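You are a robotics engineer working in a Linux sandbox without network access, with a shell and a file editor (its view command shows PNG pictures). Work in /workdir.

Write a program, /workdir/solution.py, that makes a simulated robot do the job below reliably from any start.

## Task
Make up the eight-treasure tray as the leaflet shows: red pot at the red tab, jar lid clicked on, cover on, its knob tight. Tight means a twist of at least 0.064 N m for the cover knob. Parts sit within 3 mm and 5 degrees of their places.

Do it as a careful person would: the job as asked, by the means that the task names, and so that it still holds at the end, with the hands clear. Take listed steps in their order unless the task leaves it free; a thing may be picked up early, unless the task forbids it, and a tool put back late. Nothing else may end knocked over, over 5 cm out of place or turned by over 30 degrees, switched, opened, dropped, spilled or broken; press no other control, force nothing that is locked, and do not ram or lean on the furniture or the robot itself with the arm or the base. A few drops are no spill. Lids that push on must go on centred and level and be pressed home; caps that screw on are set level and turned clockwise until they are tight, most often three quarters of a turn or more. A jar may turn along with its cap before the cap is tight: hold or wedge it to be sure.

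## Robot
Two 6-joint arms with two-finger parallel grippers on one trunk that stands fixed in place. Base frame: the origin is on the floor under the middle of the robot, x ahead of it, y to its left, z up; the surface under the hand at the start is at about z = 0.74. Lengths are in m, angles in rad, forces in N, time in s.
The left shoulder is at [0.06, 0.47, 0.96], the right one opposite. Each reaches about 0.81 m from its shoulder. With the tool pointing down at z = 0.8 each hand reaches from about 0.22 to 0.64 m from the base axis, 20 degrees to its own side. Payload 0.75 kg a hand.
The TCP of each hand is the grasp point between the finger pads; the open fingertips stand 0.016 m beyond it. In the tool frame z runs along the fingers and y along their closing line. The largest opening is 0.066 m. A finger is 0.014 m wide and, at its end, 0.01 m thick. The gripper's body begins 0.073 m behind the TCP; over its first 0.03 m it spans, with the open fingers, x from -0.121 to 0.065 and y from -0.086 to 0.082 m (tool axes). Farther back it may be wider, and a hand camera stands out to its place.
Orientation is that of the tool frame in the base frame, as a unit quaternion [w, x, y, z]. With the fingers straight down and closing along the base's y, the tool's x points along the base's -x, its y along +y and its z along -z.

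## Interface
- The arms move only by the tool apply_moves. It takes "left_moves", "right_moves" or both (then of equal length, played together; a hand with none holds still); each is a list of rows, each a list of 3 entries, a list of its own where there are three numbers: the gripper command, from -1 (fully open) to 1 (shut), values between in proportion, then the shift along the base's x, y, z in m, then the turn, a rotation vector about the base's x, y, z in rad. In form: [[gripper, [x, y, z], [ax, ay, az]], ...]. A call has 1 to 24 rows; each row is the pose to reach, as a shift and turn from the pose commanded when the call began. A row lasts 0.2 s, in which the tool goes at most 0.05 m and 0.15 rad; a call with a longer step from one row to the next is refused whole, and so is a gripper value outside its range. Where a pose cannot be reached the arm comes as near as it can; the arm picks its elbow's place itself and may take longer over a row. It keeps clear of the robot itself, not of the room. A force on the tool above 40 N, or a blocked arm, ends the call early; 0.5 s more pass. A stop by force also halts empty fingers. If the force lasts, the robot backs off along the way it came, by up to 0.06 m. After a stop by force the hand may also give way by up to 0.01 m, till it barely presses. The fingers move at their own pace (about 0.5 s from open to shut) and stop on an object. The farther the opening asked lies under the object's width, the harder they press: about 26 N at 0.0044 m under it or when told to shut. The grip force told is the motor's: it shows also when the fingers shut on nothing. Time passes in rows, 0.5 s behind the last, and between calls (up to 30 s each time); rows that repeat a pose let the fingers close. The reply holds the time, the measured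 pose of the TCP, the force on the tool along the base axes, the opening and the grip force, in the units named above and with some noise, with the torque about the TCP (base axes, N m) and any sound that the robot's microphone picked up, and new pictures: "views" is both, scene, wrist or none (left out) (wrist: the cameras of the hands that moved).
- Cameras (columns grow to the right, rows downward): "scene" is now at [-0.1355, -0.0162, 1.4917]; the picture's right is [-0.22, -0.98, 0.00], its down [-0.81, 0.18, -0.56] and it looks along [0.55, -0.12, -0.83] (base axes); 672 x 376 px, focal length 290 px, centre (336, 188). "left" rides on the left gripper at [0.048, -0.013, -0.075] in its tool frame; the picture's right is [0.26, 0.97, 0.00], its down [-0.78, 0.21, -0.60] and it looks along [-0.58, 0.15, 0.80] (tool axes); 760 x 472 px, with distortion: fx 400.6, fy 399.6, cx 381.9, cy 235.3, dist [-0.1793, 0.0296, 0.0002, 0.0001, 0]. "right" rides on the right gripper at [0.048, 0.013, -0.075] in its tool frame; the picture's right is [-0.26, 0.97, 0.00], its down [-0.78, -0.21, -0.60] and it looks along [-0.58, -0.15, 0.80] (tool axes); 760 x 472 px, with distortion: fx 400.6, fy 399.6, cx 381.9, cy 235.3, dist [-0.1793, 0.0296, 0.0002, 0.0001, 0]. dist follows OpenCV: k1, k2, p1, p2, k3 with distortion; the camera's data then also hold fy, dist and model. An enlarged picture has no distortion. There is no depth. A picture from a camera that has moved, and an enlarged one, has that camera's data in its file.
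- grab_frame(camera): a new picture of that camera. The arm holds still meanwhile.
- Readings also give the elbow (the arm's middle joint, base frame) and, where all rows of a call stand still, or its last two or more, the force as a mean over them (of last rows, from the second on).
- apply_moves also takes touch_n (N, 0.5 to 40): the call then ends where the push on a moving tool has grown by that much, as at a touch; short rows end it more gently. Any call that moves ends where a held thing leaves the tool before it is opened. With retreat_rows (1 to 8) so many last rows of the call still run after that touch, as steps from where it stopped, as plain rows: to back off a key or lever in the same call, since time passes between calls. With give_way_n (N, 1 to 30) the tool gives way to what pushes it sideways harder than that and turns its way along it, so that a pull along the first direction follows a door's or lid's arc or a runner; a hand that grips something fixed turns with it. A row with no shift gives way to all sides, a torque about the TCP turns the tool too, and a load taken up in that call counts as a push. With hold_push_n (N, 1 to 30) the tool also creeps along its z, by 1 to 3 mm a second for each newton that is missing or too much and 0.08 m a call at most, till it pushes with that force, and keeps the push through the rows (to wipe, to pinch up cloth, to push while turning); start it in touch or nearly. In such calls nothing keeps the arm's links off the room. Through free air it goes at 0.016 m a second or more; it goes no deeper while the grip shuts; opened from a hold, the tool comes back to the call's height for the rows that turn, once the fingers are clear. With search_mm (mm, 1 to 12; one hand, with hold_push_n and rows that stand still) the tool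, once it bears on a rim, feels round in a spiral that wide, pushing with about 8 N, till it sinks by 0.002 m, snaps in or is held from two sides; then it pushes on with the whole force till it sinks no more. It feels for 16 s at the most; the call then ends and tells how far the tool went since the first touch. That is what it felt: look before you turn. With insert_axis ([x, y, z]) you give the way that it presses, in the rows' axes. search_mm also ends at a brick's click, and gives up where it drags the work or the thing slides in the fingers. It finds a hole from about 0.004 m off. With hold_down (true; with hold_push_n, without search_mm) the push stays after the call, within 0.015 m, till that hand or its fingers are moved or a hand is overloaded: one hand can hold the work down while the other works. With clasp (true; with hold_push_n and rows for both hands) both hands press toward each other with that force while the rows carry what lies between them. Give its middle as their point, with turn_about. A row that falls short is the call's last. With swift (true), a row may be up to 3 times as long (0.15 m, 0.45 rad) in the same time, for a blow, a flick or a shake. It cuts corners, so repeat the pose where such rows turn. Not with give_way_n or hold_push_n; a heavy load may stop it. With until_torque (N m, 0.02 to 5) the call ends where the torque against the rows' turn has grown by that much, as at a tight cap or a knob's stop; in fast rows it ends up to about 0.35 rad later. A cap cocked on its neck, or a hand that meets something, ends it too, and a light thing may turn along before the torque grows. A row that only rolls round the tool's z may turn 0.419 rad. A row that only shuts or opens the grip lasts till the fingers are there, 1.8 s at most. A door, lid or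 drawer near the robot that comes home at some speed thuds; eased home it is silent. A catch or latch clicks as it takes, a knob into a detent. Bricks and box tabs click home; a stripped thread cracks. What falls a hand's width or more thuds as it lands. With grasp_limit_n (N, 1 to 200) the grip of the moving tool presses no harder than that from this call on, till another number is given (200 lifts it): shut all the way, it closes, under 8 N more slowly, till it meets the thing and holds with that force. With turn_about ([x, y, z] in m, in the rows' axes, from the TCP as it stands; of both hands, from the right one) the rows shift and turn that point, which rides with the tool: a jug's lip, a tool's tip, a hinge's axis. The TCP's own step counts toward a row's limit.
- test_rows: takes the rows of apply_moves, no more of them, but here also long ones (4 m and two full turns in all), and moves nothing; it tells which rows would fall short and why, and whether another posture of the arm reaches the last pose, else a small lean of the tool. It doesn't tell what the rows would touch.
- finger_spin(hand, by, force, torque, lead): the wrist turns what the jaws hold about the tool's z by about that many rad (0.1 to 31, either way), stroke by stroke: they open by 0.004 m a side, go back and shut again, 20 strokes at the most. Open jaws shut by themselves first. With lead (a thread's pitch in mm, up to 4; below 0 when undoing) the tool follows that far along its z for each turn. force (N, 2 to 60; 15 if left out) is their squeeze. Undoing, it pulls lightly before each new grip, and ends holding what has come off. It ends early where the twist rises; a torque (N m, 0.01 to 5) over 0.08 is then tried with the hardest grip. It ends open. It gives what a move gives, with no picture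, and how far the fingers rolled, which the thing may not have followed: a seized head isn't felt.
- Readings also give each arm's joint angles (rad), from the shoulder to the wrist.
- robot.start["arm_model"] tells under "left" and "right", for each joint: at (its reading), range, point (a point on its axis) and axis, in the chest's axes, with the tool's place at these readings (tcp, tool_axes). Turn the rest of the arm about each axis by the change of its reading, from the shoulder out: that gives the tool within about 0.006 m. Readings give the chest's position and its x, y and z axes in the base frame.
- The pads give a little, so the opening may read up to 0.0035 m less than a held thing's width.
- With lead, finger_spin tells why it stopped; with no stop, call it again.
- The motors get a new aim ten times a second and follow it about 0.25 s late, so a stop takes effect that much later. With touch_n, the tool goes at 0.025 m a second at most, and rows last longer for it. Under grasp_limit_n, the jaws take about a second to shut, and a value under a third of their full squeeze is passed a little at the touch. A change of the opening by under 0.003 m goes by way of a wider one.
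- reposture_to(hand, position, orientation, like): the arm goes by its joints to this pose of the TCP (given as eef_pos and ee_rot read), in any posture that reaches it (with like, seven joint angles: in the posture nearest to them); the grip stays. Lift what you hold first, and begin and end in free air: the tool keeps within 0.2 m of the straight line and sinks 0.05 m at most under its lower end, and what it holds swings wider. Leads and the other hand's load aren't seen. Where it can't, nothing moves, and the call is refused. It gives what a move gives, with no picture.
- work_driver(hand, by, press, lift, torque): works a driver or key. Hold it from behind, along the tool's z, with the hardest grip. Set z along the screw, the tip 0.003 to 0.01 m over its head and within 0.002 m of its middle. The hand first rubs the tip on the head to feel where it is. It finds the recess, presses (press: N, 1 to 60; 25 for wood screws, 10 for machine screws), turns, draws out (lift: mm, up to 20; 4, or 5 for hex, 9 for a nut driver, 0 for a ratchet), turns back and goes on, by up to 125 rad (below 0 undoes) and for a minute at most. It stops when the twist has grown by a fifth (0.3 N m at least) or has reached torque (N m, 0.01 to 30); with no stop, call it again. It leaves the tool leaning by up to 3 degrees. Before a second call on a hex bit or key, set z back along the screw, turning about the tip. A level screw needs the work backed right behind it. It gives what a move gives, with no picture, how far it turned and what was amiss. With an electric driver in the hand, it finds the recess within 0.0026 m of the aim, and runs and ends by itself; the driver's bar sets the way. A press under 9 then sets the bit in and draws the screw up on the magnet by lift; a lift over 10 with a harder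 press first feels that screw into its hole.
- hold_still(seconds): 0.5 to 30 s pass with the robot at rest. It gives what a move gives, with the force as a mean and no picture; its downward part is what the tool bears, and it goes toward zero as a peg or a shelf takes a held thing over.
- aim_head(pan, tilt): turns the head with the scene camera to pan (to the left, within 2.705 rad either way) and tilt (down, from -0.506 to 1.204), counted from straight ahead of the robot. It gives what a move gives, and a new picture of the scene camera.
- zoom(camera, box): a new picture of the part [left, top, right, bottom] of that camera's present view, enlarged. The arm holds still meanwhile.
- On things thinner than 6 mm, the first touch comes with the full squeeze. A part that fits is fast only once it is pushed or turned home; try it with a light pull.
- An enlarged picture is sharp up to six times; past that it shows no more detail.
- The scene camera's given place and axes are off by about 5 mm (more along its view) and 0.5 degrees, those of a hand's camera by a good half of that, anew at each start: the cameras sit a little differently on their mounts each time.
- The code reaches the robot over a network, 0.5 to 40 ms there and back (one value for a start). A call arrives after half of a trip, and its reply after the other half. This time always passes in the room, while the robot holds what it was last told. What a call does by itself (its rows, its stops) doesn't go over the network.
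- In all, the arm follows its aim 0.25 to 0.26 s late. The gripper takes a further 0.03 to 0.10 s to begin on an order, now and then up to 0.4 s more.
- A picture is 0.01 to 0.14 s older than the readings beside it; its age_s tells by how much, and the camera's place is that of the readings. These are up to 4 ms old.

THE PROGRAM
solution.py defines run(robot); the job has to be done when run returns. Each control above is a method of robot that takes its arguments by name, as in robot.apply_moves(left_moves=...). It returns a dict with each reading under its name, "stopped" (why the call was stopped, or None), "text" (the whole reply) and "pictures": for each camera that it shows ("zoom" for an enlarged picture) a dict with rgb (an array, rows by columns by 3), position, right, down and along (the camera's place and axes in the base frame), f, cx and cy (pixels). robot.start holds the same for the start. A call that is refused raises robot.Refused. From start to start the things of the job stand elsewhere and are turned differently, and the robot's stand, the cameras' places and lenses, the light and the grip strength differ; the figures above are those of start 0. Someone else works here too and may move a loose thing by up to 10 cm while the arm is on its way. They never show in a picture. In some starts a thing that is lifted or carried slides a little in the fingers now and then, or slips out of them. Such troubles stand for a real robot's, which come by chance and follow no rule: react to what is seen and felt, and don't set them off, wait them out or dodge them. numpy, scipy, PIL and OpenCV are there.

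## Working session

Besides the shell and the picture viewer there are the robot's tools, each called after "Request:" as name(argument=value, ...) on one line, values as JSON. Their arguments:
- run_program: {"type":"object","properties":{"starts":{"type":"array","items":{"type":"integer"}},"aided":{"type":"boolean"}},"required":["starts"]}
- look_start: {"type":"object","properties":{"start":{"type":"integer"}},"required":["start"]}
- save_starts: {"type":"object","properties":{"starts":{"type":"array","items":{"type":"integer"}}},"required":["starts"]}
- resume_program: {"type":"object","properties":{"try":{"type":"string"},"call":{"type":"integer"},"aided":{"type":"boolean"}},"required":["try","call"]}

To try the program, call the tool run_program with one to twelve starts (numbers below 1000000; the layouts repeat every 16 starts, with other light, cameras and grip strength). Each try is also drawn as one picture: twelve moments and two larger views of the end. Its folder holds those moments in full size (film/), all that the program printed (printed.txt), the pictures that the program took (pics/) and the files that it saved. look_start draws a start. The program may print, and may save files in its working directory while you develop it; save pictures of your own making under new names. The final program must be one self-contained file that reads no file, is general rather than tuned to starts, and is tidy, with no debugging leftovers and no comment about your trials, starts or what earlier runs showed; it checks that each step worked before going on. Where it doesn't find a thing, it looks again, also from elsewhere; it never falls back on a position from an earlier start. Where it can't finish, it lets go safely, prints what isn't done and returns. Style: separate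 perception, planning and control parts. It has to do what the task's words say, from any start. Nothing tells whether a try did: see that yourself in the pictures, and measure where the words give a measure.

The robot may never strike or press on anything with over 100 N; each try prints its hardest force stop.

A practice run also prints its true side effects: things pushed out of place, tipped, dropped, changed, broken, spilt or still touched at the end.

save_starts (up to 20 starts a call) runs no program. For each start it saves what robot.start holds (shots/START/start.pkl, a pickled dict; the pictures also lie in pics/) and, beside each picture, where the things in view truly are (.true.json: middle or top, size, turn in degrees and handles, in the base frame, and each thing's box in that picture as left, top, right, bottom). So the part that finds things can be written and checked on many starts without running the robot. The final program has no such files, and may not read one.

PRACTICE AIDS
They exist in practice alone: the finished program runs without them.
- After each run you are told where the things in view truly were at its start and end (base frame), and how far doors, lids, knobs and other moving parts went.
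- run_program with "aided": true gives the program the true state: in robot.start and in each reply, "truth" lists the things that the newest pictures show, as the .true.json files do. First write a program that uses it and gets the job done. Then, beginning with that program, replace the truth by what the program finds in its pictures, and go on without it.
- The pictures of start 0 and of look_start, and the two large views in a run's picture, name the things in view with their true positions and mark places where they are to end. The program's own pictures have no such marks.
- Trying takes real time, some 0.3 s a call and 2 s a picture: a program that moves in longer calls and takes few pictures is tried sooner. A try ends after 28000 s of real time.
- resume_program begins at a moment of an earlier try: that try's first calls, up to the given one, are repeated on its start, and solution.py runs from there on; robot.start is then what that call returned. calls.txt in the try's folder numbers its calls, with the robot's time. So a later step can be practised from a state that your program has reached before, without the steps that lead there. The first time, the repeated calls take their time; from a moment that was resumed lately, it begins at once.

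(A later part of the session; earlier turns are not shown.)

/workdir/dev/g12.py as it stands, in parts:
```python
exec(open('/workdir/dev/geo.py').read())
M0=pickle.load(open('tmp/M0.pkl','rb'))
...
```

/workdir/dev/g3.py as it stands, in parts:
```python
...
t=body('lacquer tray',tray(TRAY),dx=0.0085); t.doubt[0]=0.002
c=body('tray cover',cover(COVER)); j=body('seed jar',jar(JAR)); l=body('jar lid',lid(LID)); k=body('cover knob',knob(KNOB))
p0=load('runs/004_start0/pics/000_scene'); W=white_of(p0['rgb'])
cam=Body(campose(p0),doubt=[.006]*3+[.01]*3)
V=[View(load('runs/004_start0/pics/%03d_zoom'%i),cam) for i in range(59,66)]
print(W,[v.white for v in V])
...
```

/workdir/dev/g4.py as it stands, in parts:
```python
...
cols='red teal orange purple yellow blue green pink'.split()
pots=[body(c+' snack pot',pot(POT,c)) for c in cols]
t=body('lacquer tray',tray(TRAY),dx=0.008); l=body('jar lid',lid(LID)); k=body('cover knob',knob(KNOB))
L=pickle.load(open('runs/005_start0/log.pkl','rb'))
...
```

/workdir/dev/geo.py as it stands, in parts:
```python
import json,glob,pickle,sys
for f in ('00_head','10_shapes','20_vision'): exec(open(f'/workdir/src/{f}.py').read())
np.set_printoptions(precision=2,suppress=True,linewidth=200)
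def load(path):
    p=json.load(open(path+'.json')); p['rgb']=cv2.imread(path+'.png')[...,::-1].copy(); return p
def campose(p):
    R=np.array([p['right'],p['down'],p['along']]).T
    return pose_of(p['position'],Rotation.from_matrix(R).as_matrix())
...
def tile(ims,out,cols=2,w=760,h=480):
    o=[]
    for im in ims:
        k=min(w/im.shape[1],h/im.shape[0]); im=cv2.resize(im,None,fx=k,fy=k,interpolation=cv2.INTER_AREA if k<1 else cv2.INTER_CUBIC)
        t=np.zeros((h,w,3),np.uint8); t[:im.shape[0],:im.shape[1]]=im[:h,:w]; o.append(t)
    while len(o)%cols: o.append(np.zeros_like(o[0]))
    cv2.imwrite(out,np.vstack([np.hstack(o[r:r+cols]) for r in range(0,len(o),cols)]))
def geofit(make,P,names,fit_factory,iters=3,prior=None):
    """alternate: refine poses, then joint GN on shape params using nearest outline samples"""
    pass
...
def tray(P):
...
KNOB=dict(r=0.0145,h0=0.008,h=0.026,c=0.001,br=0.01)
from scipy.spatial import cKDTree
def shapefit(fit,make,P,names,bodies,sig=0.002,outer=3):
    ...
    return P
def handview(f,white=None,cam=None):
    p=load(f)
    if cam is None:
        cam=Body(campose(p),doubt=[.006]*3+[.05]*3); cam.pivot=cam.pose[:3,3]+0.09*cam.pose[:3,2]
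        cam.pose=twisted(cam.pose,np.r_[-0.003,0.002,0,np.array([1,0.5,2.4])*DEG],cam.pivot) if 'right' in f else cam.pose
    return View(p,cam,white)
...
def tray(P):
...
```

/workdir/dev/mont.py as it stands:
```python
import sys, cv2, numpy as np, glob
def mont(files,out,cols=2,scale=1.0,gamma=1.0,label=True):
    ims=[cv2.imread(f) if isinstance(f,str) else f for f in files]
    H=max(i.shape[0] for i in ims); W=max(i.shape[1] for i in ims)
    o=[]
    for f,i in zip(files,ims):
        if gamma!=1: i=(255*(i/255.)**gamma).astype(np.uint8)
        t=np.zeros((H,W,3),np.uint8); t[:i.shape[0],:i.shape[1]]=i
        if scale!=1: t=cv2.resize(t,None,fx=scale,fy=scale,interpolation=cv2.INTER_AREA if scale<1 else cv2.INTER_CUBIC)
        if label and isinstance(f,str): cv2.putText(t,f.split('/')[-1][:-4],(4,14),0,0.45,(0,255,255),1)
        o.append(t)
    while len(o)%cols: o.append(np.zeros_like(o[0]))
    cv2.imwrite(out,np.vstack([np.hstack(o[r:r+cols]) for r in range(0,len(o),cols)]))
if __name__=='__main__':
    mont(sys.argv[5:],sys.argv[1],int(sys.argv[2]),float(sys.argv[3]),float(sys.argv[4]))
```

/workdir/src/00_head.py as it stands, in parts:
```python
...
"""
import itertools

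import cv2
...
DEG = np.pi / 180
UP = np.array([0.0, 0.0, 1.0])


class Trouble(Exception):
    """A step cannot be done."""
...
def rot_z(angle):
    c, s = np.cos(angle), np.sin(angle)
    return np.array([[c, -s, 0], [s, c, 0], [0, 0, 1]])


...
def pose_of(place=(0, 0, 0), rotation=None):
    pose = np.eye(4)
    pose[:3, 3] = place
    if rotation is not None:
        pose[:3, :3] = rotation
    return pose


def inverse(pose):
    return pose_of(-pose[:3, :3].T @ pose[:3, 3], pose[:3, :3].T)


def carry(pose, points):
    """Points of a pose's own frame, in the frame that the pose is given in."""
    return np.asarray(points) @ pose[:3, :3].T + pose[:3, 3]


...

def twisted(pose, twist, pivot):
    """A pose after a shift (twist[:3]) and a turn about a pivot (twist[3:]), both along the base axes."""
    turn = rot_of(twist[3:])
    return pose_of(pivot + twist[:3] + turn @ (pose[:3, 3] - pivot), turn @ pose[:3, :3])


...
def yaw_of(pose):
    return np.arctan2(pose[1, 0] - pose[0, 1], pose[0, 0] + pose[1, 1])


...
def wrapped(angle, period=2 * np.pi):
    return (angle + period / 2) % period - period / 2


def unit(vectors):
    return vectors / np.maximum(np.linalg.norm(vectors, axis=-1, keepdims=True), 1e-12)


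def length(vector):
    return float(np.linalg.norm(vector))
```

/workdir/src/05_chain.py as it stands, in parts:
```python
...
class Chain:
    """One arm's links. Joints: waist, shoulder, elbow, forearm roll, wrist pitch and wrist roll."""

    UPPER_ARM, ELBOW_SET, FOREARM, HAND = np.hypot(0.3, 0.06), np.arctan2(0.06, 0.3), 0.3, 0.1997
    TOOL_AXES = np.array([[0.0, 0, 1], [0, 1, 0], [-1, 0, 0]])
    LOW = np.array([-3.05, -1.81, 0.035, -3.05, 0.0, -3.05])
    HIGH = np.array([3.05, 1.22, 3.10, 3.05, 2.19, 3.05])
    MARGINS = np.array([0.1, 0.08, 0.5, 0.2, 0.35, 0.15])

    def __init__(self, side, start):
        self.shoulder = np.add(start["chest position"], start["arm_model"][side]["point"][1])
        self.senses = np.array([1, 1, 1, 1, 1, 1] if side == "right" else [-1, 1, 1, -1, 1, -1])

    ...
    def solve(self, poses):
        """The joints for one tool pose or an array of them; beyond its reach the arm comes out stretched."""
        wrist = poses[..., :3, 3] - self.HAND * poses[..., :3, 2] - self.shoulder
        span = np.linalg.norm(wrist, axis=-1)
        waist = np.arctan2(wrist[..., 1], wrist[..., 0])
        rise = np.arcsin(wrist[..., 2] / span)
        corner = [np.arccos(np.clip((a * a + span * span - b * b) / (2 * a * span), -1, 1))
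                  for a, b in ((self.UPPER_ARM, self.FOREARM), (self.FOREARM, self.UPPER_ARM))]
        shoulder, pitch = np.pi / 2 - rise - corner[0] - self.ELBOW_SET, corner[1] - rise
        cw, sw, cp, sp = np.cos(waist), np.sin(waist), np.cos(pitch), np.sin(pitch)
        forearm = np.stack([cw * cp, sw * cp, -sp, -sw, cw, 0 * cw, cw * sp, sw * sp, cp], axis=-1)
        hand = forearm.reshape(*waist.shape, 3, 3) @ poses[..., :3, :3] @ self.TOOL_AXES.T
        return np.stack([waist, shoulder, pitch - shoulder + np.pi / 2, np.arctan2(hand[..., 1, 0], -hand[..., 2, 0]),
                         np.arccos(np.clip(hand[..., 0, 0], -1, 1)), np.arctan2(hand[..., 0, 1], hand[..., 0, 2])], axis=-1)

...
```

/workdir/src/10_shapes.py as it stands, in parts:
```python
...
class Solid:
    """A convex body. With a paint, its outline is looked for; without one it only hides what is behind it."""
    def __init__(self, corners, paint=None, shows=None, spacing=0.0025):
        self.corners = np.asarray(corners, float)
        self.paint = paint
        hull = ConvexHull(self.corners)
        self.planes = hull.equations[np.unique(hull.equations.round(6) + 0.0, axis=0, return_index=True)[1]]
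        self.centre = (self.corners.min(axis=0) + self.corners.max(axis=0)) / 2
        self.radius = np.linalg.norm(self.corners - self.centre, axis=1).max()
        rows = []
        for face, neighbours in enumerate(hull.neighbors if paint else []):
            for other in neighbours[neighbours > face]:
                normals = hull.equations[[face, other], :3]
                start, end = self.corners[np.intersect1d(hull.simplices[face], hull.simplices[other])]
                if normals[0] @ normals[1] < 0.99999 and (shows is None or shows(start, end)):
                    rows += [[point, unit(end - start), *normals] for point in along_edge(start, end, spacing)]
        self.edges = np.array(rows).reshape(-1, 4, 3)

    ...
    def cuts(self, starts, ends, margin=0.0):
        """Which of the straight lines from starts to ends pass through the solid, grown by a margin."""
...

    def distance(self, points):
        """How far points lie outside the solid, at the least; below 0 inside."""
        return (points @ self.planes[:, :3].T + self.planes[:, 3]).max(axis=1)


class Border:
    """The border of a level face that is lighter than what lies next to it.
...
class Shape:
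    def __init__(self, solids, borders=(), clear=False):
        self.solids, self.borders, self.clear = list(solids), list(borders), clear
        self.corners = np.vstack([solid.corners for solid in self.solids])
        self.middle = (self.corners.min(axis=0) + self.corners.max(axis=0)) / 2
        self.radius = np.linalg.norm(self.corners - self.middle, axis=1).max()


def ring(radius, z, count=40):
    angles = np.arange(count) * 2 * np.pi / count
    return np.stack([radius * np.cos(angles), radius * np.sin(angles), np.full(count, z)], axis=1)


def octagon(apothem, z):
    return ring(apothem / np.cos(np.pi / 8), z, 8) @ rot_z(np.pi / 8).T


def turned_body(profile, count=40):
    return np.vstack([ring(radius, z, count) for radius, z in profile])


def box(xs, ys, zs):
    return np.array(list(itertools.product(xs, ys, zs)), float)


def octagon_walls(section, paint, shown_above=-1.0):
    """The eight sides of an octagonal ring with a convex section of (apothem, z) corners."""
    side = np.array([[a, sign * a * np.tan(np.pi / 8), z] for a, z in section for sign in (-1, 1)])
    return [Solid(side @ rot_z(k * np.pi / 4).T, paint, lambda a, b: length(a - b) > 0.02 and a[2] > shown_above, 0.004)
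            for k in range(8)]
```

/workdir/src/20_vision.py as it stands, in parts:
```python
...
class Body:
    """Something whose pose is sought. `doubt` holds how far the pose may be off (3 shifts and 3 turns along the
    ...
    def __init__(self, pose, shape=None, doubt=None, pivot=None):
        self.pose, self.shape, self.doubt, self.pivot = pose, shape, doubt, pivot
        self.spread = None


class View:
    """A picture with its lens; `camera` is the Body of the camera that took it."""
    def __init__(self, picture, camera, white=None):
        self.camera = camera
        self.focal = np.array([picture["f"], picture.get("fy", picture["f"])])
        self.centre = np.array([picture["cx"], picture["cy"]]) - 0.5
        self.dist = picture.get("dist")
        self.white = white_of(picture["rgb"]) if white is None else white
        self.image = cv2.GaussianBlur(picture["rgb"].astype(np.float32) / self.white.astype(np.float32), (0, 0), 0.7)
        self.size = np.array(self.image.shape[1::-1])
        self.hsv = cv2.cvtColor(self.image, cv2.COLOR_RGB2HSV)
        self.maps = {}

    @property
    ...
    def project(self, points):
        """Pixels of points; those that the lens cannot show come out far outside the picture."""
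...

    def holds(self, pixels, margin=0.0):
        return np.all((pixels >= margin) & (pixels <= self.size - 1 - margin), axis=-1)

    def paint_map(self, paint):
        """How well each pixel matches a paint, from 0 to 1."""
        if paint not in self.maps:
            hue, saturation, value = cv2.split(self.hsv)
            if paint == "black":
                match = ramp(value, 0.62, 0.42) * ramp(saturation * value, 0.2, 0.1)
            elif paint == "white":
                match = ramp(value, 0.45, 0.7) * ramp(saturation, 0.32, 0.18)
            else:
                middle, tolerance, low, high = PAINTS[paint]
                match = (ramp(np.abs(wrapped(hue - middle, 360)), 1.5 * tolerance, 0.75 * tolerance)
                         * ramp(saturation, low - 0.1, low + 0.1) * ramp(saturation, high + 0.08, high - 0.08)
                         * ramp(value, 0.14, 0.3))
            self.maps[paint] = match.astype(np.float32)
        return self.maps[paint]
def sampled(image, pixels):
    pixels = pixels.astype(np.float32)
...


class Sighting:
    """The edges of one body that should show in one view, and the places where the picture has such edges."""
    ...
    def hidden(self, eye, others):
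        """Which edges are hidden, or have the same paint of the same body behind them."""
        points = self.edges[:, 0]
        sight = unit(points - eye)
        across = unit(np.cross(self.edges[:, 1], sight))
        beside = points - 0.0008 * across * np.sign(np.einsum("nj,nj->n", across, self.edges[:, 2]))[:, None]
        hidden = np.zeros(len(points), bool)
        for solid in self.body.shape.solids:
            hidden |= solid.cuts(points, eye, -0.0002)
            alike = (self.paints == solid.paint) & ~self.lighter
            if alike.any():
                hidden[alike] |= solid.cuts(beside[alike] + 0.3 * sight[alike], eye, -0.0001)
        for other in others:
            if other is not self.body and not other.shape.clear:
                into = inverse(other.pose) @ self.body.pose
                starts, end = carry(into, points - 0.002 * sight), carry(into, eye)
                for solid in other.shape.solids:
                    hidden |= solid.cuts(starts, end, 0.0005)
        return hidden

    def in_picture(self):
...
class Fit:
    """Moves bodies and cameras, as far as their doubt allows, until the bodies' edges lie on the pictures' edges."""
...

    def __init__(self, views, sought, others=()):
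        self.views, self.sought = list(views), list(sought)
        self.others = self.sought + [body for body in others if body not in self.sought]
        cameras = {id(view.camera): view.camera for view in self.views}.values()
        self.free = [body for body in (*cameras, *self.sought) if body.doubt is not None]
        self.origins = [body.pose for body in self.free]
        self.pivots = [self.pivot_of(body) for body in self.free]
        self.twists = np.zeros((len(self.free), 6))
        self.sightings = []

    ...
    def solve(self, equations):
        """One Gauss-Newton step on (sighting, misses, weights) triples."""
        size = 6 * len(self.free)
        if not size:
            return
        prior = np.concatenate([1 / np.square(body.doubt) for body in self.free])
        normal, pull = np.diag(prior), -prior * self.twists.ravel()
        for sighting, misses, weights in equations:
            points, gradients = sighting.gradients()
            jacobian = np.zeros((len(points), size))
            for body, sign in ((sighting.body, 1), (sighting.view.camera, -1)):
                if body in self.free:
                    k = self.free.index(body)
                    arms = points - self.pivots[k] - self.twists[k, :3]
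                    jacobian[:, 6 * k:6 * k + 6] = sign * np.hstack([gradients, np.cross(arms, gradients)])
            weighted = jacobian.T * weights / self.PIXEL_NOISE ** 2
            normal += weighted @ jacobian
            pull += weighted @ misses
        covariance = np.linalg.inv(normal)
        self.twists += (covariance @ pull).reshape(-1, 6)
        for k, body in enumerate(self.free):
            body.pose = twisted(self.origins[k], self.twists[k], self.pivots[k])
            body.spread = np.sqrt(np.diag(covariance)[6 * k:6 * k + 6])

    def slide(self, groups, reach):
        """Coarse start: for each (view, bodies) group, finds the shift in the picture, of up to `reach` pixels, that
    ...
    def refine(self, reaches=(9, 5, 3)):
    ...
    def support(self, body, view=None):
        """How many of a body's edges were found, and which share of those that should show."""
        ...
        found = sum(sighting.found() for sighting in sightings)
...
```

```bash
cd /workdir; python3 - <<'E'
s=open('src/00_head.py').read()
s=s.replace('import itertools\n','import functools\nimport itertools\n')
s=s.replace('UP = np.array([0.0, 0.0, 1.0])\n','UP = np.array([0.0, 0.0, 1.0])\nDOWN = np.diag([-1.0, 1.0, -1.0])\nTABLE_Z = 0.74\n')
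s=s.replace('''def twisted(''','''def turned(pose, angle):
    """A pose turned about the upright through its own origin."""
    return pose_of(pose[:3, 3], rot_z(angle) @ pose[:3, :3])


def standing(place, yaw):
    return pose_of([place[0], place[1], TABLE_Z], rot_z(yaw))


def twisted(''')
open('src/00_head.py','w').write(s)
s=open('src/05_chain.py').read()
s=s.replace("span = np.linalg.norm(wrist, axis=-1)\n        waist = np.arctan2(wrist[..., 1], wrist[..., 0])\n        rise = np.arcsin(wrist[..., 2] / span)",
"span = np.clip(np.linalg.norm(wrist, axis=-1), 0.05, self.LONGEST_SPAN)\n        waist = np.arctan2(wrist[..., 1], wrist[..., 0])\n        rise = np.arcsin(unit(wrist)[..., 2])")
s=s.replace("    TOOL_AXES =","    LONGEST_SPAN = 0.6\n    TOOL_AXES =")
s=s.replace("beyond its reach the arm comes out stretched","beyond its reach the arm comes as near as it may")
open('src/05_chain.py','w').write(s)
s=open('src/20_vision.py').read()
s=s.replace('''        self.spread = None
''','''        self.covariance = None
''')
s=s.replace("body.spread = np.sqrt(np.diag(covariance)[6 * k:6 * k + 6])","body.covariance = covariance[6 * k:6 * k + 6, 6 * k:6 * k + 6]")
s=s.replace('''        self.maps = {}
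''','''        self.blind = np.zeros(self.image.shape[:2], np.uint8)
        self.maps = {}
''')
s=s.replace('''    def holds(self, pixels, margin=0.0):
        return np.all((pixels >= margin) & (pixels <= self.size - 1 - margin), axis=-1)
''','''    def holds(self, pixels, margin=0.0):
        """Which pixels lie in the picture and are not blanked out."""
        columns, rows = np.moveaxis(np.clip(pixels.round(), 0, self.size - 1).astype(int), -1, 0)
        return np.all((pixels >= margin) & (pixels <= self.size - 1 - margin), axis=-1) & (self.blind[rows, columns] == 0)

    def silhouette(self, pose, solids, margin):
        """A mask of what convex solids cover in the picture, grown by a margin in pixels."""
        mask = np.zeros_like(self.blind)
        for solid in solids:
            points = carry(pose, solid.corners)
            points = points[(points - self.eye) @ self.camera.pose[:3, 2] > 0.005]
            if len(points) >= 3:
                outline = cv2.convexHull(np.clip(self.project(points), -2e4, 2e4).round().astype(np.int32))
                cv2.fillConvexPoly(mask, outline, 1)
                cv2.polylines(mask, [outline], True, 1, 2 * margin + 1)
        return mask
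''')
s=s.replace('''            if other is not self.body and not other.shape.clear:
                into = inverse(other.pose) @ self.body.pose
                starts, end = carry(into, points - 0.002 * sight), carry(into, eye)
                for solid in other.shape.solids:
                    hidden |= solid.cuts(starts, end, 0.0005)
''','''            if other is not self.body and not other.shape.clear:
                into = inverse(other.pose) @ self.body.pose
                starts, end = carry(into, points - 0.002 * sight), carry(into, eye)
                if other.shape.hull.cuts(starts, end, 0.0005).any():
                    for solid in other.shape.solids:
                        hidden |= solid.cuts(starts, end, 0.0005)
''')
open('src/20_vision.py','w').write(s)
s=open('src/10_shapes.py').read()
s=s.replace('''        self.corners = np.vstack([solid.corners for solid in self.solids])
        self.middle = (self.corners.min(axis=0) + self.corners.max(axis=0)) / 2
        self.radius = np.linalg.norm(self.corners - self.middle, axis=1).max()
''','''        self.hull = Solid(np.vstack([solid.corners for solid in self.solids]))
''')
s=s.replace('''
    def distance(self, points):
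        """How far points lie outside the solid, at the least; below 0 inside."""
        return (points @ self.planes[:, :3].T + self.planes[:, 3]).max(axis=1)
''','')
s=s.replace('''        self.corners = np.asarray(corners, float)
        self.paint = paint
        hull = ConvexHull(self.corners)
''','''        hull = ConvexHull(corners)
        self.corners, self.paint = hull.points[hull.vertices], paint
''')
s=s.replace("start, end = self.corners[np.intersect1d","start, end = hull.points[np.intersect1d")
open('src/10_shapes.py','w').write(s)
E
cat > src/15_models.py <<'E'

# Each thing's origin lies on the table under its middle. A pot's x points to its narrow end, the tray's to its tab.

POT_ORDER = ("red", "teal", "orange", "purple", "yellow", "blue", "pink", "green")  # counterclockwise from the tab
TRAY_FLOOR, TRAY_LEDGE, TRAY_RIDGE, TRAY_LIP = 0.005, 0.020, 0.0198, 0.029
TRAY_TAB = box((0.121, 0.131), (-0.012, 0.012), (0.008,))
POT_RADIUS = 0.0703
JAR_TOP, LID_HEIGHT, LID_SEAT = 0.046, 0.012, 0.038
COVER_DISC, COVER_STUD = 0.044, 0.053


def pot_shape(paint):
    def wedge(half_length, half_width):
        narrow = half_width - 2 * half_length * np.tan(np.pi / 8)
        return np.array([[half_length, -narrow, 0.032], [half_length, narrow, 0.032],
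                         [-half_length, half_width, 0.032], [-half_length, -half_width, 0.032]])

    top, window = wedge(0.037, 0.04185), wedge(0.031, 0.03287)
    fin = np.vstack([box((-0.0195, 0.0045), (-0.006, 0.006), (0.032, 0.0487)),
                     box((-0.0187, 0.0037), (-0.0052, 0.0052), (0.0495,))])
    sills = [Border(window[a] + np.outer(span, window[b] - window[a]), paint, closed=False)
             for a, b, span in ((2, 1, (0.05, 0.85)), (0, 3, (0.15, 0.95)), (3, 2, (0.05, 0.38)), (3, 2, (0.62, 0.95)))]
    return Shape([Solid(np.vstack([top, top * [1, 1, 0]]), paint), Solid(fin, paint)], [Border(top, paint, fold=True), *sills])


def tray_shape():
    def ridge(middle):
        return [(middle - 0.0015, TRAY_FLOOR), (middle - 0.0015, TRAY_RIDGE - 0.003), (middle, TRAY_RIDGE),
                (middle + 0.0015, TRAY_RIDGE - 0.003), (middle + 0.0015, TRAY_FLOOR)]

    lip = [(0.1126, TRAY_LEDGE), (0.1126, 0.0266), (0.1114, 0.0286), (0.1088, 0.0286), (0.1085, 0.0283), (0.1085, TRAY_LEDGE)]
    divider = np.array([[x, y, z] for x in (0.0357, 0.1164) for y, z in ridge(0)])
    return Shape([Solid(np.vstack([octagon(0.1175, 0), octagon(0.1175, 0.004)]), "black", lambda a, b: a[2] + b[2] < 0.001, 0.004),
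                  *octagon_walls([(a, z) for a in (0.1085, 0.1175) for z in (0.004, TRAY_LEDGE)], "black", TRAY_LEDGE - 0.001),
                  *octagon_walls(lip, "gold", TRAY_LEDGE + 0.001), *octagon_walls(ridge(0.0305), "gold", TRAY_FLOOR + 0.001),
                  *[Solid(divider @ rot_z((k + 0.5) * np.pi / 4).T, "gold",
                          lambda a, b: length(a - b) > 0.03 and a[2] > TRAY_FLOOR + 0.002, 0.004) for k in range(8)]])


def cover_shape():
    return Shape([*octagon_walls([(a, z) for a in (0.1126, 0.1166) for z in (0.0417, 0.0423)], "gold"),
                  *octagon_walls([(a, z) for a in (0.1161, 0.1166) for z in (0, 0.003)], "gold"),
                  Solid(turned_body([(0.0153, 0.0417), (0.0148, COVER_DISC)], 32), "gold"),
                  Solid(turned_body([(0.003, COVER_DISC), (0.003, COVER_STUD - 0.0012), (0.002, COVER_STUD)], 16), "gold", None, 0.001)],
                 clear=True)


def jar_shape():
    return Shape([Solid(turned_body([(0.0255, 0), (0.0275, 0.002), (0.0275, 0.036), (0.0255, 0.038)]), "white"),
                  Solid(turned_body([(0.024, 0.038), (0.024, JAR_TOP)]), "white")],
                 [Border(ring(0.024, JAR_TOP), "white"), Border(ring(0.021, JAR_TOP)[::-1], "white")])


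def lid_shape():
    return Shape([Solid(turned_body([(0.0285, 0), (0.0285, 0.010), (0.0279, 0.0114), (0.0265, LID_HEIGHT)]), "gold")])


def knob_shape():
    return Shape([Solid(turned_body([(0.0135, 0.008), (0.0145, 0.009), (0.0145, 0.025), (0.0135, 0.026)], 24), "red"),
                  Solid(turned_body([(0.01, 0), (0.01, 0.008)], 24), "gold")])


# The gripper, in the tool frame.

WIDEST_GAP = 0.066
FINGERTIP = np.array([0.0033, 0.0, 0.0167])
FINGER_SECTIONS = (((-0.0017, 0.0083), (0.0, 0.0017), 0.0167), ((-0.0152, 0.016), (0.0037, 0.0185), -0.022),
                   ((-0.019, 0.032), (0.005, 0.027), -0.042), ((-0.022, 0.030), (0.007, 0.030), -0.068))
HAND_BLOCKS = (((-0.035, 0.035), (-0.086, 0.086), (-0.105, -0.073)), ((-0.121, 0.065), (-0.025, 0.025), (-0.135, -0.073)),
               ((-0.035, 0.035), (-0.04, 0.04), (-0.22, -0.1)))
HAND_SOLIDS = [Solid(box(*block)) for block in HAND_BLOCKS]


@functools.lru_cache(None)
def finger_shape(gap):
    """Both fingers at an opening; only their ends are looked for in pictures."""
    sections = [box(xs, ys, (z,)) + [0, gap / 2, 0] for xs, ys, z in FINGER_SECTIONS]
    return Shape(Solid(np.vstack(sections[k:k + 2]) * [1, side, 1], None if k else "black", lambda a, b: max(a[2], b[2]) > 0, 0.001)
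                 for k in range(len(sections) - 1) for side in (1, -1))
E
cat > src/22_things.py <<'E'

# ======================================================================================================
# The things of the job
# ======================================================================================================

def level_doubt(shift, turn):
    return np.array([shift, shift, 1e-5, 1e-5, 1e-5, turn])


def free_doubt(shift, turn):
    return np.array([shift] * 3 + [turn] * 3)


RESTING, ANCHORED, SOUGHT = level_doubt(0.001, 1 * DEG), level_doubt(0.0003, 0.2 * DEG), level_doubt(0.01, 8 * DEG)
HELD, SET_DOWN = free_doubt(0.003, 3 * DEG), free_doubt(0.004, 4 * DEG)


class Handle:
    """Where a thing is gripped: above `place`, whose z is the lowest that the fingertips may come, with the fingers
    closing across one of the `widths`, which are spread evenly round the thing, starting along its y."""

    def __init__(self, place, widths, clearance):
        self.place, self.widths, self.clearance = np.array(place, float), widths, clearance


class Thing(Body):
    """`period` is the turn after which it looks the same (0: round), and `blot` the paint, width and height of the
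    patch of colour by which it is first found."""

    def __init__(self, name, shape, period, blot, handle=None):
        super().__init__(None, shape, RESTING)
        self.name, self.period, self.blot, self.handle = name, period, blot, handle
        self.placed = False

    def looks_alike(self, pose, step):
        """The poses in which it stands as it does in the given one."""
        return [turned(pose, angle) for angle in np.arange(0, 2 * np.pi - 0.01, self.period or step)]

    def corners(self):
        return carry(self.pose, self.shape.hull.corners)


class Kit:
    """The things of the job, and their places in the tray as the leaflet shows them."""

    def __init__(self):
        self.tray = Thing("tray", tray_shape(), np.pi / 4, ("black", 0.22, 0.015))
        self.pots = [Thing(f"{paint} pot", pot_shape(paint), 2 * np.pi, (paint, 0.07, 0.022),
                           Handle((-0.0075, 0, 0.036), [0.012, 0.024] * 2, 0.008)) for paint in POT_ORDER]
        self.jar = Thing("seed jar", jar_shape(), 0, ("red", 0.034, 0.040), Handle((0, 0, 0.021), [0.055] * 24, 0.006))
        self.lid = Thing("jar lid", lid_shape(), 0, ("gold", 0.056, 0.008), Handle((0, 0, 0.002), [0.057] * 24, 0.006))
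        self.cover = Thing("cover", cover_shape(), np.pi / 4, ("gold", 0.028, COVER_DISC),
                           Handle((0, 0, COVER_DISC + 0.0005), [0.006] * 24, 0.008))
        self.knob = Thing("cover knob", knob_shape(), 0, ("red", 0.03, 0.02), Handle((0, 0, 0.012), [0.029] * 24, 0.007))
        self.things = [self.tray, *self.pots, self.cover, self.jar, self.lid, self.knob]

    def found(self):
        return [thing for thing in self.things if thing.pose is not None]

    def place_of(self, thing):
        if thing in self.pots:
            compartment = turned(self.tray.pose, self.pots.index(thing) * np.pi / 4)
            return compartment @ pose_of([POT_RADIUS, 0, TRAY_FLOOR], rot_z(np.pi))
        base, height = {self.jar: (self.tray, TRAY_FLOOR), self.lid: (self.jar, LID_SEAT),
                        self.cover: (self.tray, TRAY_LEDGE), self.knob: (self.cover, COVER_DISC)}[thing]
        return pose_of(carry(base.pose, height * UP), self.tray.pose[:3, :3])
E
cat > src/24_search.py <<'E'

# ======================================================================================================
# Perception: finding things, and what else stands on the table
# ======================================================================================================

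WORK_AREA = np.array([[0.15, -0.7], [0.9, 0.7]])


def table_grid(cell):
    xs, ys = (np.arange(low, high, cell) for low, high in WORK_AREA.T)
    return np.stack(np.meshgrid(xs, ys, [TABLE_Z], indexing="ij"), axis=-1)[:, :, 0]


def blots(view, thing, count):
    """The places where a view has a patch of the thing's colour and size, the best first."""
    paint, width, height = thing.blot
    cell = max(0.003, width / 25)
    grid = table_grid(cell)
    pixels = view.project(grid + height * UP)
    shown = view.holds(pixels)
    match = sampled(view.paint_map(paint), pixels) * shown
    score = cv2.GaussianBlur(match, (0, 0), width / cell / 4) - cv2.GaussianBlur(match, (0, 0), width / cell / 1.5)
    peaks = (score == cv2.dilate(score, np.ones((9, 9)))) & (score > 0.08) & shown
    return grid[peaks][np.argsort(-score[peaks])[:count]]


def fitted_near(view, thing, place, others):
    """Tries the thing's model, turned every way, near a place. Gives the best pose and the share of its edges found."""
    trials = []
    for yaw in np.arange(0, thing.period or 0.1, min(15 * DEG, thing.period / 6) or 1):
        body = Body(standing(place, yaw), thing.shape, SOUGHT)
        sighting = Sighting(view, body, others)
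        if len(sighting.edges) >= 15:
            reach = (0.005 + 0.12 * thing.blot[1]) * view.focal[0] / length(place - view.eye)
            step = max(2.0, reach / 6)
            shifts = np.mgrid[-reach:reach + 0.1:step, -reach:reach + 0.1:step].reshape(2, -1).T
            trials.append((sighting.contrast(shifts, 1.5 + step / 2).max() / len(sighting.edges), reach, body))
    best = (None, 0.0)
    for contrast, reach, body in sorted(trials, key=lambda trial: -trial[0])[:4 if thing.period > np.pi else 1]:
        if contrast > 0.05:
            fit = Fit([view], [body], others, fixed_cameras=True).slide([(view, [body])], reach).refine((7, 4, 3))
            found, share = fit.support(body)
            whole = np.mean(view.holds(view.project(carry(body.pose, thing.shape.hull.corners))))
            if found >= 15 and share * np.sqrt(whole) > best[1]:
                best = (body.pose, share * np.sqrt(whole))
    return best


def locate(thing, views, others):
    """Where the thing stands on the table according to the views, or None."""
    best, best_share = None, 0.5
    for view in views:
        for place in blots(view, thing, 5):
            if not any(cv2.pointPolygonTest(footprint(other), place[:2], False) > 0 for other in others):
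                pose, share = fitted_near(view, thing, place, others)
                if share > best_share:
                    best, best_share = pose, share
    return best


def footprint(thing):
    return cv2.convexHull(thing.corners()[:, :2].astype(np.float32))


def tab_turn(tray, views, others):
    """The turn that brings the tray's x to its red tab, or None if no tab shows."""
    scores = np.zeros(8)
    for view in views:
        red = view.paint_map("red").copy()
        for other in others:
            red *= 1 - view.silhouette(other.pose, other.shape.solids, 1)
        pixels = view.project([carry(turned(tray.pose, k * np.pi / 4), TRAY_TAB) for k in range(8)])
        scores = np.maximum(scores, (sampled(red, pixels) * view.holds(pixels)).mean(axis=1))
    return scores.argmax() * np.pi / 4 if scores.max() > 0.2 else None


def foreign_heights(views, things, cell):
    """How tall anything that is not part of the job can be at each place of the table: as tall as the upright above
    that place stays on dark or coloured parts of the pictures."""
    grid, rises = table_grid(cell), np.arange(0, 0.151, 0.005)
    foreign, bare = np.zeros((2, len(rises), *grid.shape[:2]), bool)
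    for view in views:
        known = np.any([view.silhouette(thing.pose, [thing.shape.hull], 4) for thing in things], axis=0)
        marked = ((view.hsv[..., 1] > 0.25) | (view.hsv[..., 2] < 0.6)) & ~known
        marked = cv2.morphologyEx(marked.astype(np.uint8), cv2.MORPH_CLOSE, np.ones((13, 13)))
        for k, rise in enumerate(rises):
            pixels = view.project(grid + rise * UP)
            shown = view.holds(pixels)
            hit = sampled(marked, pixels) > 0
            foreign[k] |= shown & hit
            bare[k] |= shown & ~hit
    standing_part = np.logical_and.accumulate(foreign | ~bare & (rises > 0)[:, None, None], axis=0)
    heights = np.max((standing_part & foreign) * rises[:, None, None], axis=0)
    heights[grid[..., 0] < min(thing.corners()[:, 0].min() for thing in things)] = 0
    return cv2.morphologyEx(heights.astype(np.float32), cv2.MORPH_OPEN, np.ones((2, 2)))
E
python3 - <<'E'
s=open('/workdir/src/20_vision.py').read()
s=s.replace("def __init__(self, views, sought, others=()):","def __init__(self, views, sought, others=(), fixed_cameras=False):")
s=s.replace("cameras = {id(view.camera): view.camera for view in self.views}.values()","cameras = [] if fixed_cameras else {id(view.camera): view.camera for view in self.views}.values()")
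open('/workdir/src/20_vision.py','w').write(s)
s=open('/workdir/dev/geo.py').read()
s=s.replace("for f in ('00_head','10_shapes','20_vision'): exec(open(f'/workdir/src/{f}.py').read())","for f in sorted(glob.glob('/workdir/src/*.py')): exec(compile(open(f).read(),f,'exec'))")
s=s[:s.index('def geofit')]+s[s.index('from scipy.spatial import cKDTree'):s.index('def handview')]
open('/workdir/dev/geo2.py','w').write(s)
E
cat > dev/s1.py <<'E'
exec(open('/workdir/dev/geo2.py').read())
import time
NAMES={'tray':'lacquer tray','cover':'tray cover'}
def survey(s):
    d=glob.glob(f'runs/00[89]_start{s}/pics')[0]; p0=load(d+'/003_scene')
    cam=Body(campose(p0),doubt=free_doubt(.006,.01))
    V=[View(load(d+'/%03d_zoom'%i),cam) for i in (4,5,6,7)]
    kit=Kit(); t0=time.time()
    for t in kit.things: t.pose=locate(t,V,kit.found())
    miss=[t.name for t in kit.things if t.pose is None]
    for t in kit.found(): t.doubt=SOUGHT
    f=Fit(V,kit.found()).refine((5,3))
    kit.tray.pose=turned(kit.tray.pose,tab_turn(kit.tray,V,kit.found()[1:]))
    return kit,V,f,miss,time.time()-t0
if __name__=='__main__':
  ims=[];out={}
  for s in map(int,sys.argv[1:]):
    kit,V,f,miss,dt=survey(s)
    T={t['name']:t for t in json.load(open(f'shots/{s}/pics/000_scene.true.json'))['things']}
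    E=[];Y=[]
    for t in kit.found():
        tt=T.get(NAMES.get(t.name,t.name.replace(' pot',' snack pot')))
        if tt: E.append(t.pose[:2,3]-tt['centre'][:2]-[0.008*(t is kit.tray),0]); Y.append(wrapped(yaw_of(t.pose)-(tt['yaw']+90)*DEG,t.period) if t.period else 0)
    E=np.array(E)*1e3
    print(s,miss,'%.1fs'%dt,'mean',E.mean(0),'max dev %.1f'%np.abs(E-E.mean(0)).max(),'yaw %.1f'%(np.abs(Y).max()/DEG),'tab %.0f'%(yaw_of(kit.tray.pose)/DEG),np.array([f.support(t)[1] for t in kit.found()]))
    H=foreign_heights(V,kit.found(),0.004)
    im=cv2.applyColorMap((H/0.15*255).astype(np.uint8),cv2.COLORMAP_JET)
    for t in kit.found(): cv2.polylines(im,[((footprint(t)[:,0]-WORK_AREA[0])/0.004)[:,::-1].astype(np.int32)],True,(255,255,255))
    ims.append(im[::-1,::-1]); pickle.dump(([t.pose for t in kit.things],H),open(f'tmp/survey{s}.pkl','wb'))
  tile(ims,'tmp/h%s.png'%sys.argv[1],4,450,242)
E
(python3 dev/s1.py 0 1 2 3 4 5 6 7 > tmp/o1 2>&1 &  python3 dev/s1.py 8 9 10 11 12 13 14 15 > tmp/o2 2>&1; wait); cat tmp/o1 tmp/o2; python3 dev/mont.py tmp/a.png 1 1 1 tmp/h0.png tmp/h8.png
```

```text
0 [] 39.7s mean [ 1.57 -1.19] max dev 11.4 yaw 112.4 tab -180 [0.18 1.   0.95 1.   1.   0.99 0.74 0.92 0.99 0.59 0.77 1.   0.92]
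1 [] 37.7s mean [-13.23  -3.28] max dev 4.3 yaw 1.0 tab 179 [0.19 1.   1.   0.96 1.   0.97 0.99 1.   0.81 0.61 0.8  1.   0.98]
2 [] 40.3s mean [ 4.54 -7.41] max dev 5.6 yaw 1.2 tab 179 [0.22 1.   0.93 0.96 1.   0.95 0.99 1.   1.   0.61 0.82 1.   0.94]
3 [] 41.9s mean [8.73 6.42] max dev 1.4 yaw 0.4 tab -180 [0.19 1.   0.98 1.   1.   0.99 0.99 0.96 0.99 0.64 0.86 1.   0.95]
4 ['cover'] 41.4s mean [ 6.36 -0.79] max dev 3.1 yaw 0.8 tab 180 [0.21 0.98 0.97 0.99 1.   0.82 0.98 0.99 0.91 0.73 1.   0.98]
5 [] 44.9s mean [13.55 -4.93] max dev 10.8 yaw 112.3 tab -180 [0.21 1.   0.78 1.   1.   0.99 0.76 0.96 0.99 0.59 0.82 1.   0.96]
6 [] 42.9s mean [-1.35  0.47] max dev 12.2 yaw 112.7 tab -180 [0.21 1.   1.   0.98 1.   0.99 0.75 0.99 0.97 0.65 0.84 1.   0.96]
7 ['cover knob'] 39.6s mean [ 0.86 -0.87] max dev 0.9 yaw 0.5 tab -180 [0.25 1.   0.99 1.   1.   1.   0.99 1.   1.   0.71 0.81 1.  ]
8 ['cover'] 40.1s mean [-5.63  4.53] max dev 10.4 yaw 112.2 tab 180 [0.21 1.   1.   1.   1.   1.   0.67 1.   0.95 0.88 1.   0.95]
9 [] 39.5s mean [-13.9    1.09] max dev 1.0 yaw 0.6 tab -180 [0.19 1.   0.95 0.99 1.   0.98 0.71 1.   0.94 0.65 0.81 1.   0.96]
10 [] 38.4s mean [ 5.44 -0.51] max dev 1.3 yaw 0.6 tab -180 [0.21 1.   0.99 1.   1.   1.   0.99 0.99 0.95 0.71 0.79 1.   1.  ]
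11 [] 39.4s mean [5.17 8.81] max dev 12.6 yaw 112.0 tab -180 [0.18 1.   0.99 0.98 1.   0.97 0.7  0.97 0.98 0.57 0.78 1.   0.97]
12 ['cover'] 43.6s mean [5.26 1.03] max dev 10.9 yaw 112.6 tab -180 [0.17 1.   0.89 0.98 1.   0.97 0.77 0.99 0.95 0.8  1.   0.94]
13 [] 42.1s mean [ 4.27 -3.95] max dev 2.9 yaw 0.7 tab 180 [0.21 1.   0.98 1.   1.   1.   0.99 1.   0.99 0.64 0.79 1.   0.94]
14 ['cover'] 40.0s mean [3.56 2.  ] max dev 12.2 yaw 112.6 tab -180 [0.17 0.87 0.94 1.   1.   0.98 0.73 0.98 0.99 0.79 1.   1.  ]
15 [] 35.8s mean [ 2.47 -5.4 ] max dev 2.7 yaw 0.7 tab 180 [0.25 0.95 1.   0.99 1.   1.   0.99 0.94 0.99 0.6  0.72 1.   1.  ]
```

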